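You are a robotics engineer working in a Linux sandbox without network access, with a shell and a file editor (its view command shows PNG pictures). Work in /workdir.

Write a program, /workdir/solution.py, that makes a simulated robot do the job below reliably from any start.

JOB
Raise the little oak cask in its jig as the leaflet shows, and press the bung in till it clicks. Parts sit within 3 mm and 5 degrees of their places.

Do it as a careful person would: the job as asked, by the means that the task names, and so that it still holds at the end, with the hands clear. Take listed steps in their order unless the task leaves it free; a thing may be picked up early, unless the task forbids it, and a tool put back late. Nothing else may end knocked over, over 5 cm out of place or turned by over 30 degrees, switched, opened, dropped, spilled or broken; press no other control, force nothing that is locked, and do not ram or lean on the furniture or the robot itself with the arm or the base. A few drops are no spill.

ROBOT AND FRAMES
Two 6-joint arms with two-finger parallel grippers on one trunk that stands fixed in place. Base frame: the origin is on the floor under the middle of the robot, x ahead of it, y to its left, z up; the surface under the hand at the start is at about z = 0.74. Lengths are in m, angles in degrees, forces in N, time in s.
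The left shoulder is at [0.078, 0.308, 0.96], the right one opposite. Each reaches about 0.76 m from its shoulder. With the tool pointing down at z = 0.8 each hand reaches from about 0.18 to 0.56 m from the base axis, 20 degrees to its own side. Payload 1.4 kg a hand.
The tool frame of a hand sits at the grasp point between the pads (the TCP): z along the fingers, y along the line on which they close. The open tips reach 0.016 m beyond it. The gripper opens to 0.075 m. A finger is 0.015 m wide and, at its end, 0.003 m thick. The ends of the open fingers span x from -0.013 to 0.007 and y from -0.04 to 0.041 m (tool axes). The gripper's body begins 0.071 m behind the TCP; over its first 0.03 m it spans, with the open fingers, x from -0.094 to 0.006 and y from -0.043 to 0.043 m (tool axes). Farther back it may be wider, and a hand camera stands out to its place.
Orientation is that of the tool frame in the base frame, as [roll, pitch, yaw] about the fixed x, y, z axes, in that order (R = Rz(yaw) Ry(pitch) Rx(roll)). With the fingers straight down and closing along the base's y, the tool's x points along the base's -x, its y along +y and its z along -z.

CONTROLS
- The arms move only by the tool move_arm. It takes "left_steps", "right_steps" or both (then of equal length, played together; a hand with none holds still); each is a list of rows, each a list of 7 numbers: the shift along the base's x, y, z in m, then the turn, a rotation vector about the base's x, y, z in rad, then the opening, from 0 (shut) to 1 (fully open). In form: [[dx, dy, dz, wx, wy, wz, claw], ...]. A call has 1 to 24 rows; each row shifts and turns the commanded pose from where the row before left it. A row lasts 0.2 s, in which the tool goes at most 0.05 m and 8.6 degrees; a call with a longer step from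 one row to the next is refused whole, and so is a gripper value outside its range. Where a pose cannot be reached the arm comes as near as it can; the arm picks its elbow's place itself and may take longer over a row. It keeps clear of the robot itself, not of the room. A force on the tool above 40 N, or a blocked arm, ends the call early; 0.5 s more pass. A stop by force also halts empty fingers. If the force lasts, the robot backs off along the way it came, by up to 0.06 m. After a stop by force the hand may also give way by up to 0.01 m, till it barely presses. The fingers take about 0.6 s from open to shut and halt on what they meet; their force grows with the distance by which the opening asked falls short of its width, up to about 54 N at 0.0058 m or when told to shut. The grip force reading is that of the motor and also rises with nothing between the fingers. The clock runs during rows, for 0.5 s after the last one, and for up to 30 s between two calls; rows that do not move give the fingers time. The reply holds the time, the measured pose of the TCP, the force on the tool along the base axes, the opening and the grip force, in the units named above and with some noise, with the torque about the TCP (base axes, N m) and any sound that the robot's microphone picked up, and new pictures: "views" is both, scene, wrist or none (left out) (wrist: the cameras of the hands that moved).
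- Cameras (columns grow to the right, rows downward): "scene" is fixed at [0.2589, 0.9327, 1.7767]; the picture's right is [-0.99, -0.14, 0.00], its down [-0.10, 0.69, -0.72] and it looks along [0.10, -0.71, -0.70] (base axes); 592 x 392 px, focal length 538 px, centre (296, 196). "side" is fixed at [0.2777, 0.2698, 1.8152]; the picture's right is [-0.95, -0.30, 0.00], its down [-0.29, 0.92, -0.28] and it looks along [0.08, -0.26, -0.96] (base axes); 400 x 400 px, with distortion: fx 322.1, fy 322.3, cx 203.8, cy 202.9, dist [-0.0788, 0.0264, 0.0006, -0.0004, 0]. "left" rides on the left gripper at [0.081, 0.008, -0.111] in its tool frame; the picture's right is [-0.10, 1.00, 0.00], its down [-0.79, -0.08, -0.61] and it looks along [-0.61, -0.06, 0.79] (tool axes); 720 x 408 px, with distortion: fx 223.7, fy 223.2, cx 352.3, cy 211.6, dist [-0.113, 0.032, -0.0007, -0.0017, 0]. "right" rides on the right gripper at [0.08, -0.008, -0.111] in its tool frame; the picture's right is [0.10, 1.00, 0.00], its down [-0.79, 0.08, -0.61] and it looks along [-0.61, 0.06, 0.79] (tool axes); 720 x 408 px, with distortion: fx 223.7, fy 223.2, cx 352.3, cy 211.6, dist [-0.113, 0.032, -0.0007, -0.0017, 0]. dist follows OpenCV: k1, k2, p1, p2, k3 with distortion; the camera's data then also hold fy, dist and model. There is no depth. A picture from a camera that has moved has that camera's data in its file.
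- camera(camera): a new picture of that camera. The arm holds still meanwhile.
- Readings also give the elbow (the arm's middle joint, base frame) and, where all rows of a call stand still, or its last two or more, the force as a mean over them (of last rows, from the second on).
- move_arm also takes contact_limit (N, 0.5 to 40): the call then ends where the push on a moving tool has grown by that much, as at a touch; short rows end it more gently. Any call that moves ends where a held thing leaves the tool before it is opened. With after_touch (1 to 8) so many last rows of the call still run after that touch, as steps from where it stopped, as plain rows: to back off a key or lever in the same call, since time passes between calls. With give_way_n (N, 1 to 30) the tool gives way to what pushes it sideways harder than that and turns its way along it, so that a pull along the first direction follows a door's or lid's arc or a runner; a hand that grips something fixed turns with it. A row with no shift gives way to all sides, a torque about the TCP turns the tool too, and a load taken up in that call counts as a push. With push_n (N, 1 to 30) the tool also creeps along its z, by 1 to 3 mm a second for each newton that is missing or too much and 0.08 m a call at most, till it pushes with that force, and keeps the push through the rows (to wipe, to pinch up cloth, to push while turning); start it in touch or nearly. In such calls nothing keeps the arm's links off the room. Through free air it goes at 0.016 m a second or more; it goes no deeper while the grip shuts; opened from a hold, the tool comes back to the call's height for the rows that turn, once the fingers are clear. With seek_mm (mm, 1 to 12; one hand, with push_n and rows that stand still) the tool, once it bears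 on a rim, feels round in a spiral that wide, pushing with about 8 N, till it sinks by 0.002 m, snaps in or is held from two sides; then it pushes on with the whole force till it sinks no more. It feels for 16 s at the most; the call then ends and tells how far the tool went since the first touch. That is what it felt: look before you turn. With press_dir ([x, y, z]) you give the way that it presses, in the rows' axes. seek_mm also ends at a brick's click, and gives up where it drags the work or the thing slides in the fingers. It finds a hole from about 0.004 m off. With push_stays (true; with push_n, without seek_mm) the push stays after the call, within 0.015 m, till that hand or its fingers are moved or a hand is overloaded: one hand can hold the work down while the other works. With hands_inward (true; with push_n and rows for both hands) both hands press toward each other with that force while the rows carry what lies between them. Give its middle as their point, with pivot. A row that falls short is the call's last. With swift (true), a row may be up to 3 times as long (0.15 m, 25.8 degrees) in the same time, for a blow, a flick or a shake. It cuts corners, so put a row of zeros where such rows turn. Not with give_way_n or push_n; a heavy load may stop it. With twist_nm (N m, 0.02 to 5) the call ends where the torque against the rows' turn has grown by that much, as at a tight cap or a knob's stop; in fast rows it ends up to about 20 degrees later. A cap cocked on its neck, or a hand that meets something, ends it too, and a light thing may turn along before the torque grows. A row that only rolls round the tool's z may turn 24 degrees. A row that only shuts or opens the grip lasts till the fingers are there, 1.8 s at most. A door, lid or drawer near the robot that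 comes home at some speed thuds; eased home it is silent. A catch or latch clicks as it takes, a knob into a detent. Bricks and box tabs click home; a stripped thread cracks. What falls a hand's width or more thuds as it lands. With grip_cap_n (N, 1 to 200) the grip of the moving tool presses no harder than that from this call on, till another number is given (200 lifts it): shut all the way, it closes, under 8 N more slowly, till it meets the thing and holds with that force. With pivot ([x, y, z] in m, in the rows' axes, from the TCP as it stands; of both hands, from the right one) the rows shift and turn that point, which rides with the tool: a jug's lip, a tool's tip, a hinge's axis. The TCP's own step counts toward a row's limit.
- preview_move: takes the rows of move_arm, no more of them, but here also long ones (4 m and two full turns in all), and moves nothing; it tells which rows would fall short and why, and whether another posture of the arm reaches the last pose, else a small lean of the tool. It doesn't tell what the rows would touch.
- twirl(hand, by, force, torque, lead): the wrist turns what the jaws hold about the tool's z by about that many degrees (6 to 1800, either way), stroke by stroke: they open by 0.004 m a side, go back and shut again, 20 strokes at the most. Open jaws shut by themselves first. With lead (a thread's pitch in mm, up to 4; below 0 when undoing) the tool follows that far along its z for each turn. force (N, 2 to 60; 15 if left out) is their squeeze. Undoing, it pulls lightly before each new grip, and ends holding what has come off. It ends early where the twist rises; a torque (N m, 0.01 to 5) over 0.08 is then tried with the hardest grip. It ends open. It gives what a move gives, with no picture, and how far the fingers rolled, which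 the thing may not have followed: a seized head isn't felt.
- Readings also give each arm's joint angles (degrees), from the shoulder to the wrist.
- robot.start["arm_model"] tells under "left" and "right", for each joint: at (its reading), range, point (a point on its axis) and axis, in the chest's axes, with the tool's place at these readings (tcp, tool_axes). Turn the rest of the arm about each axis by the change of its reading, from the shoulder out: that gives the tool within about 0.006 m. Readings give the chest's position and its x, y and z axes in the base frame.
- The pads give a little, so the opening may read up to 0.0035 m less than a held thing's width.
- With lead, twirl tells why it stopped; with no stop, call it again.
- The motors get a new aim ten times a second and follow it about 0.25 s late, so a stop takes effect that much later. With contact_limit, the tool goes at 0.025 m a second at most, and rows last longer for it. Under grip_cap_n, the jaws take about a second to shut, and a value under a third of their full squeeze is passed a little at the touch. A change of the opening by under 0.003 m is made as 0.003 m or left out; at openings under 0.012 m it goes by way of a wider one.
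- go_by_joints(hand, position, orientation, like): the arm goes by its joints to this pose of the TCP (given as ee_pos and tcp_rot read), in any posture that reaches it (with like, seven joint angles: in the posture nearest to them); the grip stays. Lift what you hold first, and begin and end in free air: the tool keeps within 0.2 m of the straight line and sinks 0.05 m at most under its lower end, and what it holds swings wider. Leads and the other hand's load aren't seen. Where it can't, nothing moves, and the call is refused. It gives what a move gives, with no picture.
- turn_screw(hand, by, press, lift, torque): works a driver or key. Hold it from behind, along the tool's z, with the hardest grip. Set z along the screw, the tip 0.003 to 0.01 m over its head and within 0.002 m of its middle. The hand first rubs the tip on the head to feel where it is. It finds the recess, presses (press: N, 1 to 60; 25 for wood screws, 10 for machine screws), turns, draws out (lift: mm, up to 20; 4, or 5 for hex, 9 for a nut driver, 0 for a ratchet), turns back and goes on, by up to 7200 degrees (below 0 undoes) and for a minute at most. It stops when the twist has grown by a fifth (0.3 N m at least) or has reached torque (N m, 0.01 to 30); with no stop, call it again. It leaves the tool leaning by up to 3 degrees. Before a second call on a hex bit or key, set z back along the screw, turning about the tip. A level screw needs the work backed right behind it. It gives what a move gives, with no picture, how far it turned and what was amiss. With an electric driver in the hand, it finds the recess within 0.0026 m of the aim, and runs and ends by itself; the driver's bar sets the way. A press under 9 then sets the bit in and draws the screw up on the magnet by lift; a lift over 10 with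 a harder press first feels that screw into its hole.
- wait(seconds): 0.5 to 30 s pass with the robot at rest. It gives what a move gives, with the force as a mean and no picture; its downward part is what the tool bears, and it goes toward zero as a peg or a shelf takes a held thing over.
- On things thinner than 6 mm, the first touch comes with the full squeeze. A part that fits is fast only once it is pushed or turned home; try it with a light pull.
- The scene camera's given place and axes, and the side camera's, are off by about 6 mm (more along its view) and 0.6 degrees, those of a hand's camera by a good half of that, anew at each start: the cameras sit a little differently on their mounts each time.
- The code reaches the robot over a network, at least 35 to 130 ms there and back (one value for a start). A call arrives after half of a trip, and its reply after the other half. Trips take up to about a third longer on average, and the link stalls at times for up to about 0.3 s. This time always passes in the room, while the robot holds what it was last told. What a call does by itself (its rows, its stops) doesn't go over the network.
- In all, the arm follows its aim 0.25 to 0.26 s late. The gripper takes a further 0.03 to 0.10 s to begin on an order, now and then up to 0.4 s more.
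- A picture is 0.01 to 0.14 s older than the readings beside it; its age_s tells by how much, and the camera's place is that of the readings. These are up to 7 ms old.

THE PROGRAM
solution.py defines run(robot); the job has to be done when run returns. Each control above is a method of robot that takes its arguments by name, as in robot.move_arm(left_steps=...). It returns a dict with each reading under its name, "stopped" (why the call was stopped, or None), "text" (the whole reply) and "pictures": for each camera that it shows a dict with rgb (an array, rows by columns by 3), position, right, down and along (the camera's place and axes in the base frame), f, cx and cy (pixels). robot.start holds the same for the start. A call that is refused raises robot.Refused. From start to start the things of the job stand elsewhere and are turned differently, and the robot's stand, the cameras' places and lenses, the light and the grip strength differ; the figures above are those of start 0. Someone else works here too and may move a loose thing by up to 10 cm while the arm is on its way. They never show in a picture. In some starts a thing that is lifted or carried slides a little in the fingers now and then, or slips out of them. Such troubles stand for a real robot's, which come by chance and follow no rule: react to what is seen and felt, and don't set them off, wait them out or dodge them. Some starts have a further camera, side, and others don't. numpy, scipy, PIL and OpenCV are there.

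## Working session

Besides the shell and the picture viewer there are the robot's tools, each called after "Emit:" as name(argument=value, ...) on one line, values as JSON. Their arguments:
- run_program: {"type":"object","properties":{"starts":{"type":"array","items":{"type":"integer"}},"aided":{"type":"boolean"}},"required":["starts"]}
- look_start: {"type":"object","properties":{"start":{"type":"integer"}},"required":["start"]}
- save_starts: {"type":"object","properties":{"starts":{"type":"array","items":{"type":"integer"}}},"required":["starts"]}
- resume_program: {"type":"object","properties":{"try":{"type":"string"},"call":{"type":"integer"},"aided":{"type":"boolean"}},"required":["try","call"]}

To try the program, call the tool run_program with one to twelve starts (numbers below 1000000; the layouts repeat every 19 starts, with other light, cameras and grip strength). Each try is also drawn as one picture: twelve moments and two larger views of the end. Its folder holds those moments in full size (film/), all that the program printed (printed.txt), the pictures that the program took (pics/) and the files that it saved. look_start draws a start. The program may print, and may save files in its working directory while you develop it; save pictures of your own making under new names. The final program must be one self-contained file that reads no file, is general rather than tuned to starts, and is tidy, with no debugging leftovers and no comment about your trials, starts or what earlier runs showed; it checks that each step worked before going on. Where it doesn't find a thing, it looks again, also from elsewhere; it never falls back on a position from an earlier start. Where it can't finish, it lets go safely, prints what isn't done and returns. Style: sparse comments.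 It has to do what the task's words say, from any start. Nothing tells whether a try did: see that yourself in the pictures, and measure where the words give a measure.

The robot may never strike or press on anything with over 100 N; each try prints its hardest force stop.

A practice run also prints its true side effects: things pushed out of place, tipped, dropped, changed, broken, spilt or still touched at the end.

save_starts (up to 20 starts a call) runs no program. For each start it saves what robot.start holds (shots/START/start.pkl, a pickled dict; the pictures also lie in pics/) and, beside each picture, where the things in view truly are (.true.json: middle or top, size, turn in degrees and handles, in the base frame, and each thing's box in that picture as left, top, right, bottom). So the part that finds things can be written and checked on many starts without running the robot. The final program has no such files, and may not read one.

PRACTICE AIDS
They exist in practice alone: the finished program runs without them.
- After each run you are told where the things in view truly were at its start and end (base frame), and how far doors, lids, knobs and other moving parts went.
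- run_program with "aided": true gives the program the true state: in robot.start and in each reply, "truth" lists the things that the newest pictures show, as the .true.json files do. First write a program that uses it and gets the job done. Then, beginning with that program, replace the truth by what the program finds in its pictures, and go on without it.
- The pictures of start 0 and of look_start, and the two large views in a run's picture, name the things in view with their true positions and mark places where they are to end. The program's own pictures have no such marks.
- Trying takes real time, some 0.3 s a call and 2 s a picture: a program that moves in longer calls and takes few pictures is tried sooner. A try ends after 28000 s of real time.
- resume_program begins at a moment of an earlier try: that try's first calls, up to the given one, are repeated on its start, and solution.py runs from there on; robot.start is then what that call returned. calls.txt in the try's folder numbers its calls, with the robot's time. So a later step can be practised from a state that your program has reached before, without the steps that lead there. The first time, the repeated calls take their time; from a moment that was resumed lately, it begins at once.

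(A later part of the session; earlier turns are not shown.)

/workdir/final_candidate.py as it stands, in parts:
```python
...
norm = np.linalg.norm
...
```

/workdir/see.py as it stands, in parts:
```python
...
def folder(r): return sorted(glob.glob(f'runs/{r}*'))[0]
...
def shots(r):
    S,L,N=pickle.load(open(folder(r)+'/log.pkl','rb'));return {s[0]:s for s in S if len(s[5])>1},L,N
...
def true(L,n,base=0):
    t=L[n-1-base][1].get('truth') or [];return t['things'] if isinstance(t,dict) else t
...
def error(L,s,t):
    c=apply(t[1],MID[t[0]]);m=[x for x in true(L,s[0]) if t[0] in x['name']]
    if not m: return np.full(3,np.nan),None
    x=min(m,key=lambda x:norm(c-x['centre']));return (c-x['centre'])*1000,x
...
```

Emit:
run_program(starts=[120,116,119,123], aided=true)

```text
start 120: the program ran to its end; ended at 1083 s after 646 calls; force stops 0; side effects: none; picture: runs/043_start120/film.png
truly, at the start (base frame, m): small hoop middle [0.418, 0.153, 0.748], turned -95.0 degrees; large hoop middle [0.416, -0.256, 0.747], turned -92.0 degrees; large hoop middle [0.418, 0.288, 0.747], turned -90.0 degrees; small hoop middle [0.396, -0.433, 0.748], turned -111.0 degrees; cask bottom middle [0.399, 0.025, 0.757], turned -95.0 degrees; oak stave middle [0.508, 0.092, 0.818], turned -90.0 degrees; oak stave middle [0.508, 0.148, 0.818], turned -90.0 degrees; oak stave middle [0.508, 0.204, 0.818], turned -90.0 degrees; oak stave middle [0.508, 0.26, 0.818], turned -90.0 degrees; oak stave middle [0.508, 0.316, 0.818], turned -90.0 degrees; oak stave middle [0.508, -0.192, 0.818], turned -90.0 degrees; oak stave middle [0.508, -0.248, 0.818], turned -90.0 degrees; oak stave middle [0.508, -0.304, 0.818], turned -90.0 degrees; oak stave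 middle [0.508, -0.36, 0.818], turned -90.0 degrees; cask head middle [0.38, -0.107, 0.754], turned -85.0 degrees; bung middle [0.507, -0.443, 0.754], turned -112.0 degrees
truly, at the end (base frame, m): small hoop middle [0.542, -0.051, 0.764], turned -94.0 degrees; large hoop middle [0.542, -0.05, 0.853], turned -65.0 degrees; large hoop middle [0.541, -0.05, 0.799], turned -152.0 degrees; small hoop middle [0.396, -0.433, 0.748], turned -111.0 degrees; cask bottom middle [0.542, -0.05, 0.769], turned -90.0 degrees; oak stave middle [0.567, -0.006, 0.826], turned 151.0 degrees; oak stave middle [0.491, -0.05, 0.826], turned -89.0 degrees; oak stave middle [0.535, -0.101, 0.826], turned -7.0 degrees; oak stave middle [0.503, -0.084, 0.826], turned -49.0 degrees; oak stave middle [0.589, -0.032, 0.826], turned 111.0 degrees; oak stave middle [0.533, 0.0, 0.826], turned -170.0 degrees; oak stave middle [0.503, -0.017, 0.826], turned -130.0 degrees; oak stave middle [0.569, -0.093, 0.826], turned 32.0 degrees; oak stave middle [0.59, -0.066, 0.826], turned 72.0 degrees; cask head middle [0.38, -0.107, 0.754], turned -85.0 degrees; bung middle [0.507, -0.443, 0.754], turned -112.0 degrees
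Setback with the stave at 100 degrees: the stave does not go into the groove.

start 116: the program ran to its end; ended at 1055 s after 616 calls; force stops 0; side effects: none; picture: runs/043_start116/film.png
truly, at the start (base frame, m): small hoop middle [0.39, 0.142, 0.748], turned -85.0 degrees; large hoop middle [0.413, -0.252, 0.747], turned -96.0 degrees; large hoop middle [0.384, 0.313, 0.747], turned -79.0 degrees; small hoop middle [0.378, -0.415, 0.748], turned -97.0 degrees; cask bottom middle [0.378, 0.025, 0.757], turned -89.0 degrees; oak stave middle [0.508, 0.092, 0.818], turned -90.0 degrees; oak stave middle [0.508, 0.148, 0.818], turned -90.0 degrees; oak stave middle [0.508, 0.204, 0.818], turned -90.0 degrees; oak stave middle [0.508, 0.26, 0.818], turned -90.0 degrees; oak stave middle [0.508, 0.316, 0.818], turned -90.0 degrees; oak stave middle [0.508, -0.192, 0.818], turned -90.0 degrees; oak stave middle [0.508, -0.248, 0.818], turned -90.0 degrees; oak stave middle [0.508, -0.304, 0.818], turned -90.0 degrees; oak stave middle [0.508, -0.36, 0.818], turned -90.0 degrees; cask head middle [0.399, -0.112, 0.754], turned -85.0 degrees; bung middle [0.487, -0.412, 0.754], turned -103.0 degrees
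truly, at the end (base frame, m): small hoop middle [0.541, -0.049, 0.764], turned -72.0 degrees; large hoop middle [0.541, -0.05, 0.853], turned -76.0 degrees; large hoop middle [0.541, -0.05, 0.799], turned -134.0 degrees; small hoop middle [0.378, -0.415, 0.748], turned -97.0 degrees; cask bottom middle [0.541, -0.05, 0.769], turned -90.0 degrees; oak stave middle [0.567, -0.006, 0.826], turned 150.0 degrees; oak stave middle [0.491, -0.048, 0.826], turned -91.0 degrees; oak stave middle [0.533, -0.1, 0.826], turned -9.0 degrees; oak stave middle [0.504, -0.083, 0.826], turned -49.0 degrees; oak stave middle [0.589, -0.033, 0.826], turned 110.0 degrees; oak stave middle [0.533, 0.001, 0.826], turned -171.0 degrees; oak stave middle [0.503, -0.016, 0.826], turned -131.0 degrees; oak stave middle [0.567, -0.094, 0.826], turned 31.0 degrees; oak stave middle [0.589, -0.067, 0.826], turned 70.0 degrees; cask head middle [0.399, -0.112, 0.754], turned -85.0 degrees; bung middle [0.487, -0.412, 0.754], turned -103.0 degrees
Setback with the chest hoop: it has been moved.

start 119: the program ran to its end; ended at 1081 s after 620 calls; force stops 0; side effects: none; picture: runs/043_start119/film.png
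truly, at the start (base frame, m): small hoop middle [0.415, 0.14, 0.748], turned -97.0 degrees; large hoop middle [0.408, -0.242, 0.747], turned -90.0 degrees; large hoop middle [0.381, 0.295, 0.747], turned -98.0 degrees; small hoop middle [0.376, -0.389, 0.748], turned -92.0 degrees; cask bottom middle [0.393, 0.021, 0.757], turned -87.0 degrees; oak stave middle [0.508, 0.092, 0.818], turned -90.0 degrees; oak stave middle [0.508, 0.148, 0.818], turned -90.0 degrees; oak stave middle [0.508, 0.204, 0.818], turned -90.0 degrees; oak stave middle [0.508, 0.26, 0.818], turned -90.0 degrees; oak stave middle [0.508, 0.316, 0.818], turned -90.0 degrees; oak stave middle [0.508, -0.192, 0.818], turned -90.0 degrees; oak stave middle [0.508, -0.248, 0.818], turned -90.0 degrees; oak stave middle [0.508, -0.304, 0.818], turned -90.0 degrees; oak stave middle [0.508, -0.36, 0.818], turned -90.0 degrees; cask head middle [0.369, -0.108, 0.754], turned -90.0 degrees; bung middle [0.481, -0.413, 0.754], turned -107.0 degrees
truly, at the end (base frame, m): small hoop middle [0.541, -0.05, 0.764], turned -78.0 degrees; large hoop middle [0.541, -0.049, 0.853], turned -79.0 degrees; large hoop middle [0.541, -0.05, 0.799], turned -151.0 degrees; small hoop middle [0.376, -0.389, 0.748], turned -92.0 degrees; cask bottom middle [0.542, -0.05, 0.769], turned -92.0 degrees; oak stave middle [0.567, -0.006, 0.826], turned 149.0 degrees; oak stave middle [0.491, -0.048, 0.826], turned -93.0 degrees; oak stave middle [0.533, -0.1, 0.826], turned -9.0 degrees; oak stave middle [0.503, -0.083, 0.826], turned -49.0 degrees; oak stave middle [0.589, -0.032, 0.826], turned 110.0 degrees; oak stave middle [0.533, 0.001, 0.826], turned -172.0 degrees; oak stave middle [0.503, -0.015, 0.826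], turned -131.0 degrees; oak stave middle [0.567, -0.093, 0.826], turned 31.0 degrees; oak stave middle [0.589, -0.067, 0.826], turned 71.0 degrees; cask head middle [0.369, -0.108, 0.754], turned -90.0 degrees; bung middle [0.481, -0.413, 0.754], turned -107.0 degrees

start 123: the program ran to its end; ended at 1131 s after 648 calls; force stops 0; side effects: none; picture: runs/043_start123/film.png
truly, at the start (base frame, m): small hoop middle [0.423, 0.141, 0.748], turned -84.0 degrees; large hoop middle [0.41, -0.257, 0.747], turned -89.0 degrees; large hoop middle [0.403, 0.316, 0.747], turned -108.0 degrees; small hoop middle [0.378, -0.44, 0.748], turned -85.0 degrees; cask bottom middle [0.373, 0.02, 0.757], turned -89.0 degrees; oak stave middle [0.508, 0.092, 0.818], turned -90.0 degrees; oak stave middle [0.508, 0.148, 0.818], turned -90.0 degrees; oak stave middle [0.508, 0.204, 0.818], turned -90.0 degrees; oak stave middle [0.508, 0.26, 0.818], turned -90.0 degrees; oak stave middle [0.508, 0.316, 0.818], turned -90.0 degrees; oak stave middle [0.508, -0.192, 0.818], turned -90.0 degrees; oak stave middle [0.508, -0.248, 0.818], turned -90.0 degrees; oak stave middle [0.508, -0.304, 0.818], turned -90.0 degrees; oak stave middle [0.508, -0.36, 0.818], turned -90.0 degrees; cask head middle [0.424, -0.121, 0.754], turned -90.0 degrees; bung middle [0.49, -0.464, 0.754], turned -100.0 degrees
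truly, at the end (base frame, m): small hoop middle [0.541, -0.05, 0.764], turned -80.0 degrees; large hoop middle [0.541, -0.05, 0.853], turned -80.0 degrees; large hoop middle [0.541, -0.05, 0.799], turned -163.0 degrees; small hoop middle [0.378, -0.44, 0.748], turned -85.0 degrees; cask bottom middle [0.542, -0.05, 0.769], turned -92.0 degrees; oak stave middle [0.567, -0.006, 0.826], turned 150.0 degrees; oak stave middle [0.491, -0.05, 0.826], turned -90.0 degrees; oak stave middle [0.534, -0.1, 0.826], turned -8.0 degrees; oak stave middle [0.503, -0.083, 0.826], turned -50.0 degrees; oak stave middle [0.589, -0.032, 0.826], turned 110.0 degrees; oak stave middle [0.533, 0.001, 0.826], turned -171.0 degrees; oak stave middle [0.503, -0.016, 0.826], turned -131.0 degrees; oak stave middle [0.568, -0.093, 0.826], turned 32.0 degrees; oak stave middle [0.589, -0.066, 0.826], turned 71.0 degrees; cask head middle [0.424, -0.121, 0.754], turned -90.0 degrees; bung middle [0.49, -0.464, 0.754], turned -100.0 degrees
Setback with the foot hoop: it is jammed, or barely in the fingers.
Setback with the stave at 140 degrees: stopped in row 8 (right hand): the held thing left the tool; the commanded pose is now the measured one.
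```

```bash
cd /workdir && P=runs/042_start120/pics; cat $P/561_right.json; echo; cat see.py; ls -la --time-style=full-iso $P/561_right.json; sed -n 525,545p runs/042_start120/calls.txt; cat src/f_track.py
```

```text
{"position": [0.4278, -0.1169, 0.9948], "right": [-0.7961, 0.6046, -0.0226], "down": [0.2115, 0.3132, 0.9258], "along": [0.5669, 0.7323, -0.3772], "f": 223.7, "cx": 352.3, "cy": 211.6, "fy": 223.2, "dist": [-0.113, 0.032, -0.0007, -0.0017, 0], "model": "radial", "age_s": 0.022}
# see.py run calls [focus kind[:dz] | -] [f] [cols] [nodraw]
from zv import *
class Un(pickle.Unpickler):
    robot=None
    def find_class(s,m,n): return globals()[n] if n in globals() and m.split('.')[0] not in('numpy','builtins','scipy') else super().find_class(m,n)
    def persistent_load(s,k): return None if k in('robot','reply') else MESH[k]
def folder(r): return sorted(glob.glob(f'runs/{r}*'))[0]
def state(r,k): return Un(open(f'{folder(r)}/state{k}.pkl','rb')).load()[1]
def shots(r):
    S,L,N=pickle.load(open(folder(r)+'/log.pkl','rb'));return {s[0]:s for s in S if len(s[5])>1},L,N
def picture(r,n,h,S=None):
    fs=sorted(glob.glob(f'{folder(r)}/pics/*_{h}.png'),key=lambda f:int(os.path.basename(f).split('_')[0]))[1:];ns=[k for k in S if S[k][1]==h];return pic(fs[len(fs)-len(ns)+ns.index(n)])
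def true(L,n,base=0):
    t=L[n-1-base][1].get('truth') or [];return t['things'] if isinstance(t,dict) else t
MID={'stave':(.004,0,.07),'bung':(0,0,.014),'head':(0,0,.0145),'bottom':(0,0,.017),'small hoop':(0,0,.008),'large hoop':(0,0,.007)}
def error(L,s,t):
    c=apply(t[1],MID[t[0]]);m=[x for x in true(L,s[0]) if t[0] in x['name']]
    if not m: return np.full(3,np.nan),None
    x=min(m,key=lambda x:norm(c-x['centre']));return (c-x['centre'])*1000,x
def bodies(s):
    th=[]
    for k,T,*_ in s[5]: th.append(Still(MESH[k],T));th[-1].kind=k
    f=Still(hand_mesh(s[4]),s[3]);f.kind='fingers';return th+[f]
def rounded(v):
    v=np.array(v,float)[...,:6];return np.concatenate([v[...,:3].round(4),np.radians(np.degrees(v[...,3:]).round(2))],-1)
if __name__=='__main__':
    a=sys.argv+[None]*5;r=a[1];S,L,N=shots(r);ims=[];cols=int(a[5] or 3)
    for n in eval('['+a[2]+']'):
        n=max(k for k in S if k<=n);s=S[n];p=picture(r,n,s[1],S);th=bodies(s)
        if a[3] in(None,'-'):
            sc=Scene(Lens(p),s[2],[(t.mesh,t.T) for t in th])
            for i,t in enumerate(th): t.points=sc.outline(i)
            im=overlay(p,th[:-1],1.0)
        else:
            k,_,d=a[3].partition(':');T=s[3] if k=='tool' else next(t[1] for t in s[5] if t[4]) if k=='held' else min((t[1] for t in s[5] if t[0].startswith(k)),key=lambda T:norm((T-s[3])[:3,3]))
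            d=eval(d or '0');im=zoomed(p,s[2],th,apply(T,np.array(d if np.ndim(d) else (0,0,d))*MM),float(a[4] or 700),draw=not a[6])
        cv2.putText(im,str(n),(4,16),0,.6,(0,255,0),2);ims.append(im)
    grid(ims,cols)
-rw-r--r-- 1 agent agent 278 1970-01-01 00:00:00.000000000 +0000 runs/042_start120/pics/561_right.json
525 889.3 s move_arm
526 890.4 s move_arm
527 892.1 s move_arm
528 892.9 s move_arm
529 894.5 s move_arm
530 895.2 s move_arm
531 898.1 s move_arm
532 898.9 s move_arm
533 900.7 s move_arm
534 901.8 s move_arm
535 903.0 s move_arm
536 904.1 s move_arm
537 905.3 s move_arm
538 906.5 s move_arm
539 907.7 s move_arm
540 908.4 s move_arm
541 910.3 s move_arm
542 911.5 s move_arm
543 912.7 s move_arm
544 913.9 s move_arm
545 915.0 s move_arm
def at_origin(p):
    """Turns a shift and turn about the point p into the same motion about the origin."""
    A = np.eye(6)
    A[:3, 3:] = np.cross(p, np.eye(3)).T
    return A


def both(R):
    return np.kron(np.eye(2), R)


class Filter:
    """Everything that is estimated, as one vector with its covariance."""

    def __init__(self):
        self.x, self.P = np.zeros(0), np.zeros((0, 0))

    def add(self, sigma):
        n, k = len(self.x), len(sigma)
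        self.x, self.P = np.pad(self.x, (0, k)), np.pad(self.P, (0, k))
        self.reset(slice(n, n + k), sigma)
        return slice(n, n + k)

    def reset(self, at, sigma, follows=0):
        """Begins some values anew; their errors may follow those of the others."""
        A = np.eye(len(self.x))
        A[at] = follows
        self.x[at], self.P = 0, A @ self.P @ A.T
        self.loosen(at, sigma)

    def loosen(self, at, sigma):
        self.P[at, at] += np.diag(np.square(sigma))

    def fade(self, at, keep, sigma):
        self.x[at] *= keep
        self.P[at] *= keep[:, None]
        self.P[:, at] *= keep
        self.loosen(at, sigma * np.sqrt(1 - keep ** 2))


class Thing:
    """A part or fixture. Its pose is kept in the frame of what carries it: a hand, the jig or else the room."""

    def __init__(self, est, kind, T, sigma):
        self.est, self.kind, self.mesh = est, kind, MESH[kind]
        self.rest, self.carrier, self.play, self.at = T, None, None, est.add(sigma)
        self.seen, self.shown = 0.0, 0

    @property
    def held(self):
        return isinstance(self.carrier, Arm)

    @property
    def hidden(self):
        return self.shown < 10

    @property
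    def frame(self):
        return self.carrier.T if self.carrier else np.eye(4)

    @property
    def local(self):
        return nudge(self.rest, self.est.x[self.at])

    @property
    def T(self):
        return self.frame @ self.local

    def put(self, T, sigma, carrier=None, follows=None):
        """Sets the pose; its error may follow the motion of something in the room."""
        A = 0 if follows is None else inv(at_origin(T[:3, 3])) @ follows
        self.carrier, self.play = carrier, None
        self.rest = inv(self.frame) @ T
        self.est.reset(self.at, sigma, A)

    def seat(self, T, play, carrier):
        """Takes it to lie in a seat, which it can leave only by the given play."""
        self.put(T, play, carrier)
        self.play = play

    def shake(self, sigma):
        """Allows for its having moved: about its origin, or while it is held about the pads and the tool's axes."""
        B = at_origin(-self.local[:3, 3] * self.held) * sigma
        self.est.P[self.at, self.at] += B @ B.T

    def stir(self):
        """Allows for what it may have done between two pictures."""
        if self.play is not None:
            self.est.fade(self.at, np.full(6, 0.9), self.play)
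        else:
            self.shake(spread(0.15, 0.3) if self.held else spread([0.4, 0.4, 0.1], 0.3))

    def motion(self):
        J = self.carrier.motion() if self.carrier else np.zeros((6, len(self.est.x)))
        J[:, self.at] = at_origin(self.T[:3, 3]) @ both(self.frame[:3, :3])
        return J


class Fingers:
    kind = 'fingers'

    def __init__(self, hand):
        self.mesh, self.T, self.motion = hand_mesh(hand.width), hand.tool(), hand.motion


def pixel_gradient(lens, camera, points, T):
    """How far each edge point moves along its normal for a small motion of its body."""
    X = apply(T, points['X'])
    P = apply(inv(camera), X)
    uv = lens.pixels(P)
    G = np.stack([((lens.pixels(P + 1e-6 * e) - uv) * points['normal']).sum(1) for e in camera[:3, :3]], 1) / 1e-6
    return np.c_[G, np.cross(X, G)], ((uv - points['uv']) * points['normal']).sum(1)


def suit(tone, uv, normal, step, beside):
    return likeness(sample(tone, uv + beside * normal) - sample(tone, uv - beside * normal), step).mean(-1)


def hunt(picture, camera, mesh, start, half, step=0.003, few=50):
    """The best shift of a mesh on a level plane, up to half each way, and how well it suits the picture there."""
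    points = Scene(picture.lens, camera, [(mesh, start)]).outline(0)
    if len(points['X']) < 12:
        return 0.0, start
    points = select(points, np.linspace(0, len(points['X']) - 1, few).astype(int))
    span = np.arange(-half, half + step / 2, step)
    shifts = box(span, span, [0])
    X = apply(inv(camera) @ start, points['X']) + (shifts @ camera[:3, :3])[:, None]
    merit = suit(picture.tone, picture.lens.pixels(X.astype('f4')), points['normal'], points['step'], 2)
    return merit.max(), pose(shifts[merit.argmax()]) @ start


def search(est, hand, picture, things, others=()):
    """Moves the estimate, as far as the first thing's place is in doubt, to where the edges suit the picture best."""
    camera, rng = hand.camera(), np.random.default_rng(0)
    scene = Scene(picture.lens, camera, [(b.mesh, b.T) for b in list(things) + list(others)])
    motions = [thing.motion() - hand.camera_motion() for thing in things]
    w, U = np.linalg.eigh(motions[0] @ est.P @ motions[0].T)
    basis = est.P @ motions[0].T @ U / np.sqrt(w + 1e-12)
    found = []
    for i, (thing, J) in enumerate(zip(things, motions)):
        points = scene.outline(i, 4.0)
        X = apply(thing.T, points['X'])
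        shifts = [J[:3] @ b + np.cross(J[3:] @ b, X) for b in basis.T]
        found.append((apply(inv(camera), X), np.stack(shifts, 1) @ camera[:3, :3], points['normal'], points['step']))
    X, shifts, normal, step = map(np.concatenate, zip(*found))
    if len(X) < 10:
        return 0.0
    tries, width = np.zeros((1, 6)), 1.3
    for count, beside, few in ((3000, 4, 120), (1200, 3, 200), (600, 2, 300), (300, 1.5, 300)):
        k = slice(None, None, len(X) // few + 1)
        tries = np.r_[tries, tries[rng.integers(len(tries), size=count)] + width * rng.normal(size=(count, 6))]
        uv = picture.lens.pixels(X[k] + np.tensordot(tries, shifts[k], (1, 1)))
        tone = cv2.GaussianBlur(picture.tone, (0, 0), beside / 3)
        merit = suit(tone, uv, normal[k], step[k], beside) - 0.002 * (tries ** 2).sum(1)
        tries, width = tries[np.argsort(-merit)[:count // 60]], width * 0.35
    est.x = est.x + basis @ tries[0]
    return merit.max()


def align(est, hand, picture, things, others=(), rough=False):
    """Corrects the estimate so that the things' edges lie on the picture's; the others only hide them."""
    x0, P = est.x.copy(), est.P
    if rough:
        search(est, hand, picture, things, others)
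    for limit in (7, 4, 2.5, 2):
        bodies = list(things) + list(others)
        camera = hand.camera()
        scene = Scene(picture.lens, camera, [(b.mesh, b.T) for b in bodies])
        found = []
        for i, thing in enumerate(things):
            points = scene.outline(i)
            thing.shown, thing.seen = len(points['X']), 0.0
            if thing.shown > 5:
                J = thing.motion() - hand.camera_motion()
                G = pixel_gradient(picture.lens, camera, points, thing.T)[0]
                doubt = np.sqrt(np.percentile(np.einsum('ni,ij,nj->n', G, J @ P @ J.T, G), 80))
                reach = min(limit, 2 + 2.5 * doubt)
                offset, suits = picture.edges(points, reach)
                matches = np.minimum(2 * suits, 1) * (np.abs(offset) < 1.3)
                thing.seen = np.average(matches, weights=points['border'] + 0.1)
                found.append((thing, J, G, offset, suits * np.where(points['lone'], 1, 0.3), reach))
        step, total = np.zeros(len(x0)), np.zeros_like(P)
        for scale in (0.7, 0.4, 0.3):
            total, pull = np.zeros_like(P), np.zeros(len(x0))
            for thing, J, G, offset, weight, reach in found:
                w = weight / (1 + ((offset - G @ (J @ step)) / (scale * reach)) ** 2) ** 2 / (0.5 + 0.15 * reach) ** 2
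                A = at_origin(thing.T[:3, 3]) * spread(0.12, 0.1)
                H = G.T @ (G * w[:, None])
                soften = inv(np.eye(6) + H @ A @ A.T)
                total += J.T @ soften @ H @ J
                pull += J.T @ soften @ G.T @ (w * offset)
            step = np.linalg.solve(np.eye(len(x0)) + P @ total, P @ pull + x0 - est.x)
        est.x = est.x + step
    after = np.linalg.solve(np.eye(len(x0)) + P @ total, P)
    est.P = (after + after.T) / 2
```

```bash
cd /workdir && cat zv.py | head -40; cat > t56.py <<'E'
from see import *
np.set_printoptions(precision=1,suppress=True,linewidth=220)
C=np.array([.5415,-.05])
def slot(c,a):
    d=np.array(c[:2])-C;u=np.array([np.cos(np.radians(a)),np.sin(np.radians(a))]);return np.array([d@u*1000-51,d@[-u[1],u[0]]*1000,(c[2]-.826)*1000])
for r in sys.argv[1:]:
  for d in sorted(glob.glob(f'runs/{r}_*')):
    try: S,L,N=shots(d[5:])
    except Exception as e: continue
    st={n[2]:n[0] for n in N if n[1]=='STEP'}
    if 12 not in st or 13 not in st or 0 not in st: continue
    out=[]
    for n in sorted(S):
        if st[12]<=n<st[13]:
            s=S[n];h=[t for t in s[5] if t[4]]
            if not h or norm(h[0][1][:2,3]-C)>.09: continue
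            t=[x['centre'] for x in true(L,n) if 'stave' in x['name']]
            e,x=error(L,s,h[0])
            if x is None: continue
            t=[c for c in t if c!=x['centre']]
            nb=[min((slot(c,a) for c in t),key=norm) for a in(140,220)]
            out.append((slot(x['centre'],180),e,nb))
    if not out: continue
    print(d[5:],'|',' '.join('z%d:%+.0f,%+.0f(%+.0f)'%(o[0][2],o[0][0],o[0][1],-o[1][1]) for o in [out[i] for i in sorted({0,len(out)//4,len(out)//2,len(out)-1})]),'| nb min',np.min([[o[2][0][0],o[2][1][0]] for o in out],0),'tan',out[0][2][0][1:2],out[0][2][1][1:2],[n[2][:12] for n in N if n[1]=='setback' and st[12]<=n[0]<st[13]])
E
export OMP_NUM_THREADS=1; python3 t56.py 029 030 031 032 034 036 037 038 043
```

```text
from calib import *
def zoomed(p,cam,th,at,f=1000,size=(480,400),draw=True):
    pc=Picture(p);L=pc.lens;z=apply(inv(cam),at);z/=norm(z);x=np.cross(z,cam[2,:3]);x/=norm(x);R=np.c_[x,np.cross(z,x),z]
    g=np.mgrid[:size[1],:size[0]];X=np.stack([(g[1]-size[0]/2)/f,(g[0]-size[1]/2)/f,g[0]*0+1],-1)@R.T
    m=L.pixels(X).astype('f4');im=cv2.remap(p['rgb'],m[...,0],m[...,1],cv2.INTER_LANCZOS4)[...,::-1].astype('f4');im=(255*(im/np.percentile(im,99.5)).clip(0,1)**.8).astype('u1')
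    sc=Scene(L,cam,[(t.mesh,t.T) for t in th])
    for i,t in enumerate(th):
        if not draw or getattr(t,'kind','')=='fingers': continue
        o=sc.outline(i)
        if len(o['X']):
            d,s=pc.edges(o,2);P=apply(inv(cam)@t.T,o['X'])@R;uv=P[:,:2]/P[:,2:]*f+np.array(size)/2
            for u,ok in zip(uv,(s>.3)&(abs(d)<1.3)):
                if abs(u).max()<2000: cv2.circle(im,tuple(np.round(u*8).astype(int)),9,(255,0,0) if ok else (0,0,255),-1,16,3)
    return im
if __name__=='__main__':
  ims=[]
  for s,h,k in [(3,'right',17),(14,'right',19),(9,'left',21),(1,'left',17),(2,'right',19),(12,'right',17)]:
    st,LOG,NOTE=logs(f'009_start{s}');C=pickle.load(open(f'cal_{s}.pkl','rb'));n=[n for n in NOTE if n[0]=='shot' and n[1]==h][k];p=LOG[n[2]][2]['pictures'][h];cam=C[h][2][k]['T']
    th=[t for t in loose(Filter(),truth(s)) if t.kind=='large hoop'];t=min(th,key=lambda t:norm(t.T[:3,3]-cam[:3,3]));ims.append(zoomed(p,cam,[t],t.T[:3,3]))
  grid(ims,3)
029_start19 | z83:+21,+0(-5) z57:+8,-1(-5) z22:+1,-1(-5) z4:+0,-1(-5) | nb min [-0.3 -1.1] tan [-0.5] [1.2] []
029_start20 | z79:+22,-1(-0) z56:+10,-2(+0) z22:+0,-1(+1) z5:+1,-3(+1) | nb min [ 0.2 -0.3] tan [-0.7] [0.5] []
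029_start21 | z86:+18,+1(-1) z57:+10,+1(-1) z22:+1,-1(-1) z9:-2,-2(-1) | nb min [-1.5 -0.9] tan [2.4] [-0.2] []
029_start23 | z84:+20,+1(+1) z84:+18,+0(+1) z21:-1,-1(+2) z8:-1,-1(+2) | nb min [-1.6 -0.4] tan [1.] [0.5] []
029_start24 | z81:+20,-1(+5) z83:+20,-2(+6) z26:+0,-1(+6) z9:+0,-3(+6) | nb min [-0.9 -0.9] tan [0.2] [-1.6] []
029_start25 | z80:+20,+0(+5) z84:+20,-3(+4) z22:+0,-2(+5) z8:+0,-3(+5) | nb min [-0.4 -0.9] tan [-1.9] [-1.6] []
029_start26 | z80:+20,-1(+3) z55:+10,-3(+4) z22:+1,-3(+5) z7:+0,-3(+4) | nb min [ 0.2 -0.7] tan [-0.7] [-3.1] []
029_start28 | z77:+22,+0(+2) z56:+10,-3(+3) z22:+1,-3(+3) z6:+0,-4(+3) | nb min [-1.1 -0.8] tan [-1.2] [-1.6] []
029_start34 | z81:+21,-1(+2) z56:+8,-1(+2) z21:+0,-2(+3) z6:+0,-1(+2) | nb min [-1.1  0.5] tan [-1.2] [-0.1] []
029_start35 | z84:+20,+1(+2) z60:+6,+0(+4) z18:+0,-2(+4) z7:+0,-1(+4) | nb min [-0.  -0.3] tan [2.3] [0.5] []
029_start36 | z85:+18,+2(+1) z84:+21,+1(+1) z21:+1,-1(+2) z6:+0,-3(+3) | nb min [-0.9 -0.3] tan [0.2] [0.5] []
029_start37 | z74:+23,-3(-5) z59:+8,-2(-4) z22:+0,+0(-6) z6:+1,-1(-6) | nb min [-0.9 -0.9] tan [0.2] [-0.2] []
030_start22 | z82:+18,+1(+2) z58:+8,-1(+2) z20:+0,-3(+3) z7:+0,-2(+3) | nb min [-0.9 -0.9] tan [0.2] [-0.2] []
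030_start27 | z82:+22,+2(+6) z85:+18,+2(+7) z24:+2,+1(+7) z7:-1,+0(+7) | nb min [-0.  -1.1] tan [3.7] [0.5] []
030_start29 | z82:+18,-1(+8) z83:+18,-1(+9) z20:+0,-2(+9) z7:+0,-2(+10) | nb min [-0.9 -0.3] tan [0.2] [0.5] []
030_start30 | z82:+20,+1(+5) z85:+21,-5(+7) z21:+0,-4(+7) z6:+0,-4(+8) | nb min [-0.4  0.6] tan [-1.9] [-1.5] []
030_start32 | z85:+18,+0(-2) z59:+8,+0(-1) z22:-1,-1(-1) z7:-1,-2(-1) | nb min [-0.4  0.5] tan [-0.7] [-0.1] []
030_start33 | z84:+22,+0(+1) z58:+6,-3(+2) z22:-1,-2(+3) z8:+0,-1(+2) | nb min [-1.1 -0.4] tan [-1.2] [1.9] []
030_start36 | z84:+18,+0(+1) z83:+18,+0(+2) z22:+0,-1(+2) z8:+1,-2(+2) | nb min [-2.1  0.3] tan [3.2] [-0.1] []
030_start45 | z79:+23,+0(+3) z83:+22,+0(+5) z21:+1,-1(+5) z9:-1,-1(+6) | nb min [-0.9 -0.3] tan [0.1] [0.5] []
030_start48 | z79:+21,-1(+10) z83:+20,-1(+10) z22:+1,-1(+11) z5:+1,-3(+11) | nb min [-1.5  0.3] tan [2.4] [1.3] []
030_start49 | z83:+20,+4(+3) z56:+8,-2(+3) z20:+0,+0(+3) z6:-2,-1(+3) | nb min [-0.9 -1.5] tan [0.2] [-2.4] []
030_start55 | z77:+22,-3(+1) z82:+22,+0(+1) z21:+1,+0(+0) z8:+0,+0(+1) | nb min [-0.9 -0.3] tan [0.2] [0.5] []
036_start100 | z82:+18,-1(+4) z56:+10,-1(+5) z22:-1,+0(+5) z6:+1,-2(+6) | nb min [ 0.5 -0.3] tan [1.5] [0.5] []
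036_start101 | z82:+21,-1(+5) z57:+8,-2(+5) z22:+1,+0(+5) z7:+0,+0(+5) | nb min [-1.1 -0.2] tan [0.2] [-0.9] []
036_start103 | z87:+21,+2(+8) z57:+10,+1(+10) z23:+0,-1(+10) z7:+0,-2(+10) | nb min [-1.3  0.3] tan [3.8] [1.3] []
036_start104 | z79:+16,-3(+3) z83:+18,-2(+3) z23:+1,-1(+4) z5:+0,-3(+4) | nb min [ 0.5 -0.3] tan [0.1] [0.5] []
036_start105 | z80:+20,-1(+9) z56:+6,-1(+9) z22:-1,-2(+9) z7:-1,-1(+9) | nb min [-0.3 -1.1] tan [-0.7] [0.5] []
036_start106 | z81:+18,+0(+3) z56:+8,-2(+4) z23:+0,-1(+4) z6:+0,-2(+5) | nb min [-1.7 -1.1] tan [-0.4] [1.2] []
036_start107 | z81:+22,-1(+1) z57:+8,-2(+1) z22:+0,-1(+2) z4:+0,-1(+2) | nb min [ 0.3 -0.3] tan [0.1] [0.5] []
036_start21 | z81:+21,-1(-2) z56:+10,+2(-1) z23:+0,+2(-0) z6:-1,+0(-1) | nb min [-2.1  0.3] tan [3.2] [1.3] []
036_start34 | z78:+22,-3(+3) z82:+21,+0(+3) z21:+0,+0(+4) z6:+1,-2(+5) | nb min [-0.9 -0.9] tan [0.1] [-0.9] []
036_start35 | z82:+20,+3(+1) z56:+8,-2(+2) z21:+0,-1(+3) z5:+0,-3(+4) | nb min [-0.9 -0.3] tan [0.2] [0.5] []
036_start37 | z82:+18,-2(-6) z59:+3,+3(-7) z22:-1,+0(-6) z6:+1,-2(-6) | nb min [-0.3 -0.4] tan [-0.5] [1.9] []
036_start55 | z82:+20,-1(+0) z86:+20,+1(+1) z19:+1,+0(+1) z5:+0,-2(+3) | nb min [-0.3  0.3] tan [1.5] [1.3] []
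038_start1 | z80:+20,-1(+1) z84:+21,+1(+1) z20:-1,+1(+0) z9:+0,+1(+1) | nb min [-0.2 -0. ] tan [0.9] [5.5] ['stopped in r', 'it is jammed', 'it is jammed', 'it is jammed', 'it is jammed']
038_start100 | z85:+18,+2(+2) z56:+8,-1(+3) z20:+0,+1(+3) z8:+0,+1(+4) | nb min [-0.3 -0.4] tan [-0.7] [1.9] []
038_start101 | z82:+21,+1(+3) z87:+20,+0(+4) z21:+0,-1(+5) z6:+0,-3(+6) | nb min [-0.3 -0.4] tan [-0.5] [1.9] []
038_start102 | z80:+20,-1(+3) z85:+21,+0(+3) z22:+1,+0(+3) z7:+0,-1(+4) | nb min [-0.2 -1.1] tan [0.9] [1.2] []
038_start14 | z83:+22,+1(+0) z84:+18,-1(+2) z22:-1,-1(+2) z10:+0,+0(+2) | nb min [-0.4 -0.4] tan [-0.5] [0.5] []
038_start17 | z79:+21,+0(+2) z55:+8,-1(+6) z21:+1,-2(+7) z6:-1,-2(+6) | nb min [-0.8 -0.8] tan [1.6] [-1.6] []
038_start18 | z78:+21,+0(-5) z83:+21,+0(-5) z21:+1,-1(-4) z7:+1,-1(-4) | nb min [ 0.5 -0.9] tan [1.5] [-0.2] []
038_start35 | z85:+18,+2(+1) z59:+6,+0(+3) z22:+0,-2(+3) z7:+0,-1(+3) | nb min [-0.7 -0.3] tan [3.1] [0.5] []
038_start7 | z87:+18,+1(+2) z83:+21,+0(+3) z19:+2,-3(+4) z5:+1,-3(+4) | nb min [ 1.  -0.4] tan [-0.7] [1.9] []
038_start9 | z82:+18,-1(+2) z85:+18,-2(+2) z22:-1,-2(+3) z5:+1,-1(+3) | nb min [ 0.3 -0.2] tan [0.1] [-0.9] []
043_start116 | z83:+20,+0(-3) z58:+8,+1(-3) z22:+1,+1(-3) z5:+0,-1(-3) | nb min [-0.  -0.4] tan [2.3] [0.5] []
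043_start119 | z84:+20,+0(+5) z59:+8,-1(+6) z22:+1,-2(+7) z5:+1,-2(+6) | nb min [-0.9 -0.9] tan [0.2] [-0.2] []
043_start120 | z79:+22,-1(+2) z56:+8,+1(+2) z22:+0,+0(+3) z7:-1,+1(+2) | nb min [-0.3 -0.3] tan [0.1] [0.5] []
043_start123 | z79:+18,-1(+2) z55:+10,+1(+3) z21:+0,-1(+4) z6:-1,+0(+3) | nb min [-0.7 -0.3] tan [3.1] [-0.9] []
```

```bash
cd /workdir && cat > t57.py <<'E'
from see import *
r='043_start120';S,L,N=shots(r)
calls=[i+1 for i,(k,_) in enumerate(L) if k.get('views')=='wrist']
pics=sorted(int(os.path.basename(f).split('_')[0]) for f in glob.glob(folder(r)+'/pics/*.png') if not os.path.basename(f).startswith('000'))
print(len(calls),len(pics));d=np.array(pics)-calls
for i in np.nonzero(np.diff(d))[0][:14]: print(calls[i],pics[i],calls[i+1],pics[i+1],[(len(next(v for a,v in L[c][0].items() if 'steps' in a)),[a for a in L[c][0] if 'steps' not in a]) for c in range(calls[i],calls[i+1])])
E
python3 t57.py; python3 - <<'E'
import re
L=[float(l.split()[1]) for l in open('/workdir/runs/042_start120/calls.txt')]
print(' '.join('%d:%.1f'%(i+1,L[i]-L[i-1]) for i in range(515,625)))
E
```

```text
212 212
3 3 5 6 [(12, []), (1, ['views'])]
5 6 7 9 [(12, []), (1, ['views'])]
9 11 11 14 [(12, []), (1, ['views'])]
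11 14 13 17 [(12, []), (1, ['views'])]
13 17 15 20 [(10, []), (1, ['views'])]
17 22 19 25 [(10, []), (1, ['views'])]
21 27 23 30 [(10, []), (1, ['views'])]
23 30 25 33 [(11, []), (1, ['views'])]
25 33 29 38 [(7, []), (17, []), (16, []), (1, ['views'])]
29 38 31 41 [(9, []), (1, ['views'])]
33 43 35 46 [(3, []), (1, ['views'])]
38 49 40 52 [(3, []), (1, ['views'])]
40 52 45 58 [(1, []), (2, ['grip_cap_n']), (2, []), (8, []), (1, ['views'])]
45 58 48 62 [(9, []), (22, []), (1, ['views'])]
516:2.5 517:0.8 518:1.2 519:1.8 520:1.0 521:2.1 522:0.8 523:3.0 524:4.2 525:0.8 526:1.1 527:1.7 528:0.8 529:1.6 530:0.7 531:2.9 532:0.8 533:1.8 534:1.1 535:1.2 536:1.1 537:1.2 538:1.2 539:1.2 540:0.7 541:1.9 542:1.2 543:1.2 544:1.2 545:1.1 546:1.2 547:1.2 548:0.7 549:3.0 550:0.8 551:2.5 552:0.8 553:2.8 554:0.7 555:2.5 556:0.8 557:3.1 558:5.0 559:5.4 560:0.8 561:1.8 562:4.1 563:0.8 564:2.5 565:0.8 566:1.6 567:1.3 568:1.2 569:1.1 570:1.2 571:1.2 572:1.1 573:0.8 574:4.1 575:2.8 576:3.2 577:0.7 578:5.2 579:3.6 580:3.4 581:0.7 582:1.2 583:2.4 584:0.7 585:1.5 586:0.8 587:2.7 588:0.7 589:1.8 590:0.8 591:1.7 592:0.8 593:3.1 594:0.8 595:2.4 596:0.7 597:2.5 598:0.9 599:2.3 600:0.7 601:3.0 602:5.1 603:5.4 604:0.8 605:1.6 606:4.1 607:0.8 608:2.8 609:0.7 610:1.5 611:0.8 612:4.4 613:2.7 614:3.3 615:0.7 616:5.1 617:3.8 618:3.2 619:0.8 620:1.2 621:2.7 622:0.7 623:1.6 624:0.8 625:2.7
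```

```bash
cd /workdir && cat calib.py | head -60; cat t41.py; cat src/e_kit.py
```

```text
# per-picture camera poses against the known fixtures (development only)
from aim import *
class Cam:
    def __init__(s,est,T,sig): s.est,s.T0,s.at=est,T,est.add(sig)
    def camera(s): return nudge(s.T0,s.est.x[s.at])
    def camera_motion(s):
        J=np.zeros((6,len(s.est.x)));J[:,s.at]=at_origin(s.camera()[:3,3]);return J
RACKS={5:Mesh(rack_piece(5)),4:Mesh(rack_piece(4))};YS=[.092,.148,.204,.26,.316,-.192,-.248,-.304,-.36]
class Still:
    def __init__(s,mesh,T): s.mesh,s.T=mesh,T
def fixed(est):
    z=np.zeros(6)
    return [Thing(est,'jig',pose((.5405,-.05,.7555)),z),Thing(est,'rack',pose((.5094,.204,.74)),z,RACKS[5]),Thing(est,'rack',pose((.5094,-.276,.74)),z,RACKS[4])]+[Thing(est,'stave',pose((.5577-RING,y,.748),turn('z',180)),z) for y in YS]
def loose(est,tr,sig=spread([.5,.5,0],[0,0,1])):
    return [Thing(est,t['name'].replace('cask ',''),pose((*t['centre'][:2],.74),turn('z',t['yaw']+90)),sig) for t in tr if 'stave' not in t['name']]
def overlay(p,things,sc=1.3,crop=None):
    im=cv2.resize((255*(p['rgb'][...,::-1]/255)**.75).astype('u1'),None,fx=sc,fy=sc,interpolation=cv2.INTER_CUBIC);pc=Picture(p)
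    for t in things:
        if len(t.points['X']):
            d,s=pc.edges(t.points,2)
            for uv,ok in zip(t.points['uv'],(s>.3)&(abs(d)<1.3)): cv2.circle(im,tuple(np.round(((uv+.5)*sc-.5)*8).astype(int)),6,(255,0,0) if ok else (0,0,255),-1,16,3)
    im=im[::-1,::-1].copy()
    if crop: c=(np.array(crop)*sc).astype(int);im=im[c[1]:c[3],c[0]:c[2]].copy()
    return im
if __name__=='__main__':
    _,poses=pickle.load(open('ba2.pkl','rb'));_,MT=pickle.load(open('bah.pkl','rb'));ims=[];rows=[]
    for f,T in poses.items():
        s=7 if 'start7' in f else 5;h='left' if 'left' in f else 'right'
        if '004' in f[:9] and int(f[-13:-10])>22: continue
        est=Filter();cam=Cam(est,T,spread(2,.5));th=fixed(est)+loose(est,truth(s));p=pic(f);pc=Picture(p);t=time.time()
        align(est,cam,pc,th,[Still(hand_mesh(.075),T@inv(MT[f'{h}{s}']))])
        print(f[5:],est.x[:6]*[1e3,1e3,1e3,57,57,57],''.join('%d'%min(9,t.seen*10) if t.shown>20 else '.' for t in th),round(time.time()-t,2))
        if any(k in f for k in ['7/pics/016','5/pics/073','5/pics/150','7/pics/021']): ims.append(overlay(p,th))
        for t in th:
            o=t.points
            if t.seen>.4:
                o=select(o,(o['stuff'][:,0]==o['stuff'][:,1])&(o['stuff'][:,2]==o['stuff'][:,3])&(np.ptp(o['up'][:,:2],axis=1)<.3)&(np.ptp(o['up'][:,2:],axis=1)<.3))
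                if len(o['X']): v=np.log(sample(pc.rgb,o['uv'][:,None]+o['normal'][:,None]*np.array([[-2],[2]]))+12);rows.append((o['stuff'][:,1:3],o['up'][:,1:3],v[:,1]-v[:,0]))
    grid(ims,2);pickle.dump(rows,open('colour.pkl','wb'))
from see import *
np.set_printoptions(precision=1,suppress=True,linewidth=220)
class Cam:
    def __init__(s,est,T): s.est,s.C=est,T
    def camera(s): return s.C
    def camera_motion(s): return np.zeros((6,len(s.est.x)))
def fit(f,up):
    p=pic(f);pc=Picture(p);est=Filter();cam=Cam(est,camera_pose(p));C=cam.C
    ray=C[:3,:3]@pc.lens.rays([(358,185)])[0];ray/=norm(ray);best=None
    for d in .135,.15,.165:
      for dz in 0,:
        est=Filter();cam=Cam(est,C);P=C[:3,3]+ray*d-(0,0,.016)
        bung=Thing(est,'bung',pose(P),spread(6,[4,4,0]));align(est,cam,pc,[bung],rough=True)
        head=Thing(est,'head',pose(bung.T[:3,3]-(0,0,.015+up*MM)),spread(4,[3,3,0]));align(est,cam,pc,[head],[bung],rough=True)
        for _ in range(2):
            bung.shake(spread(3,[3,3,0]));head.shake(spread(3,[3,3,0]));align(est,cam,pc,[bung,head])
        if best is None or bung.seen+head.seen>best[0]: best=bung.seen+head.seen,bung,head
    _,bung,head=best;yaw=np.degrees(np.arctan2(C[1,2],C[0,2]))
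    z=head.T[:3,2];x=polar(1,yaw);x-=z*(x@z);x/=norm(x);H=pose(head.T[:3,3],np.c_[x,np.cross(z,x),z])
    o=apply(inv(H),bung.T[:3,3])*1000-(0,0,15);a=np.degrees(H[:3,:3].T@bung.T[:3,2])[:2]
    print(f,'seen %.2f %.2f'%(bung.seen,head.seen),'foot',o,'lean(ahead,left)',a,'head z',np.degrees(turn('z',-yaw)@z)[:2],head.T[:3,3]*1000)
    bung.kind
    im=zoomed(p,C,[Still(t.mesh,t.T) for t in(bung,head)],bung.T[:3,3]+(0,0,.01),800,(320,280));cv2.putText(im,f[-20:],(4,16),0,.5,(0,255,0),1);return im
if __name__=='__main__':
    ims=[fit(f'runs/033_start{s}/pics/{n}_right.png',u) for s,n,u in[(105,869,16),(105,875,5),(105,889,5),(105,903,5),(105,915,5),(103,1006,16),(103,1012,5),(103,1026,5)]]
    grid(ims,4)
JIG_HEIGHT, STAVE_HEIGHT, RING, PITCH, RACK_FLOOR = np.array([16, 140, 47, 56, 8]) * MM


def round_thing(profile, stuff, n=48):
    return lathe(np.array(profile) * MM, stuff, n)


def prism(outline, ys, stuff):
    return loft([[(x * MM, y * MM, z * MM) for x, z in outline] for y in ys], stuff)


def jig_mesh():
    post = [(73, 0), (73, 46), (64, 46), (60.4, 40), (60.4, 36), (58, 36), (58, 12), (55.4, 6), (55.4, 0)]
    posts = [moved(prism(post, (-6, 6), GREEN), pose(R=turn('z', a))) for a in range(45, 360, 90)]
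    plate = [(0.1, -4), (15.5, -4), (16.4, 0), (78, 0), (78, -15.8), (0.1, -15.8)]
    return Mesh(round_thing(plate, GREEN, 64), *posts)


def rack_piece(count):
    half = count * 28 + 3.4
    channel = [(-18.8, 0), (18.8, 0), (18.8, 49.3), (8.4, 49.3), (8.4, 8), (-8.4, 8), (-8.4, 49.3), (-18.8, 49.3)]
    return prism(channel, np.linspace(-half, half, 2 * count), GREEN)


def rack_slots(count):
    return [pose((0.0013, (k - (count - 1) / 2) * PITCH, RACK_FLOOR), turn('z', 180)) for k in range(count)]


def stave_piece():
    """The origin is the middle of the foot; x points out of the cask."""
    half = [(0, 51, 2), (8, 51, 0), (15.8, 51, 0), (15.85, 53.4, 0), (33, 55.8, 0), (50, 56.2, 0), (50.05, 58.4, 0)]
    levels = half + [(70, 59.7, 0)] + [(140 - z, outer, inset) for z, outer, inset in half[::-1]]
    rings = []
    for z, outer, inset in levels:
        arcs = [(r, a * (19.9 - np.degrees(inset / r))) for r, way in ((outer, 1), (42.7, -1))
                for a in way * np.linspace(-1, 1, 5)]
        rings.append([polar(r * MM, a) + (-RING, 0, z * MM) for r, a in arcs])
    return loft(rings, [OAK] * 5 + [CHAR] * 4 + [OAK])


def hoop_mesh(radius, height, stuff):
    return Mesh(round_thing([(radius - 1.7, 0), (radius, 0), (radius, height), (radius - 1.7, height)], stuff))


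def finger_outline(width):
    # Rows: height, back edge, front edge, inner face, outer face.
    levels = np.array([(16, -3.8, 7, 0.1, 2.7), (4, -13.8, 7.2, 0, 4.5), (-15, -30, 7.6, 0.8, 8.3),
                       (-35, -47.4, 8, 1.7, 16.4), (-57, -86, 8.4, 2.6, 24.9)]) * MM
    return np.array([[(a, i, z), (b, i, z), (b, o, z), (a, o, z)] for z, a, b, i, o in levels]) + (0, width / 2, 0)


def hand_mesh(width):
    finger = finger_outline(width) - (0.0014, 0, 0.0023)
    y = 0.032 + max(width / 2, 0.025)
    body = [[(-0.094, -y, z), (0.013, -y, z), (0.013, y, z), (-0.094, y, z)] for z in (-0.13, -0.052)]
    return Mesh(loft(finger, FINGER), loft(finger * (1, -1, 1), FINGER), loft(body, HIDDEN))


MESH = {
    'jig': jig_mesh(),
    'stave': Mesh(stave_piece(), creases=False),
    'long rack': Mesh(rack_piece(5)),
    'short rack': Mesh(rack_piece(4)),
    'small hoop': hoop_mesh(54, 16, BLACK),
    'large hoop': hoop_mesh(59, 14, STEEL),
    'bottom': Mesh(round_thing([(0.1, 0), (14, 0), (14, 8.5), (42, 8.5), (42, 18), (39.3, 20.7), (0.1, 20.7)], OAK),
                   prism([(-7.8, 20.7), (7.8, 20.7), (7.8, 34), (-7.8, 34)], (-31.6, 31.6), OAK)),
    'head': Mesh(round_thing([(11.6, 0), (39.3, 0), (42, 2.7), (42, 8), (52.5, 8), (52.5, 13.6), (51.2, 15.1),
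                              (19.7, 15.1), (19.7, 29), (11.6, 29)], OAK)),
    'bung': Mesh(round_thing([(0.1, 0), (8.55, 0), (10.3, 4.7), (10.3, 14.1), (13.6, 14.1), (13.6, 26), (11.3, 28),
                              (0.1, 28)], RED, 24), creases=False),
}
# How a part may lie when it has fallen over: its kind, and its pose on the table with its top towards y.
FALLEN = {'stave on its back': ('stave', pose((0, -0.07, 0.0127), turn('yz', (90, 90)))),
          'stave on its face': ('stave', pose((0, -0.07, 0.0069), turn('zyz', (180, 90, 90)))),
          'bung on its side': ('bung', pose((0, -0.02, 0.0136), turn('yz', (90, 90))))}
MESH.update({form: Mesh((apply(T, MESH[kind].V), MESH[kind].F, MESH[kind].stuff), creases=False)
             for form, (kind, T) in FALLEN.items()})
SLOTS = {'long rack': rack_slots(5), 'short rack': rack_slots(4)}
STOCKED = Mesh(rack_piece(4), *[moved(stave_piece(), T) for T in rack_slots(4)])
```

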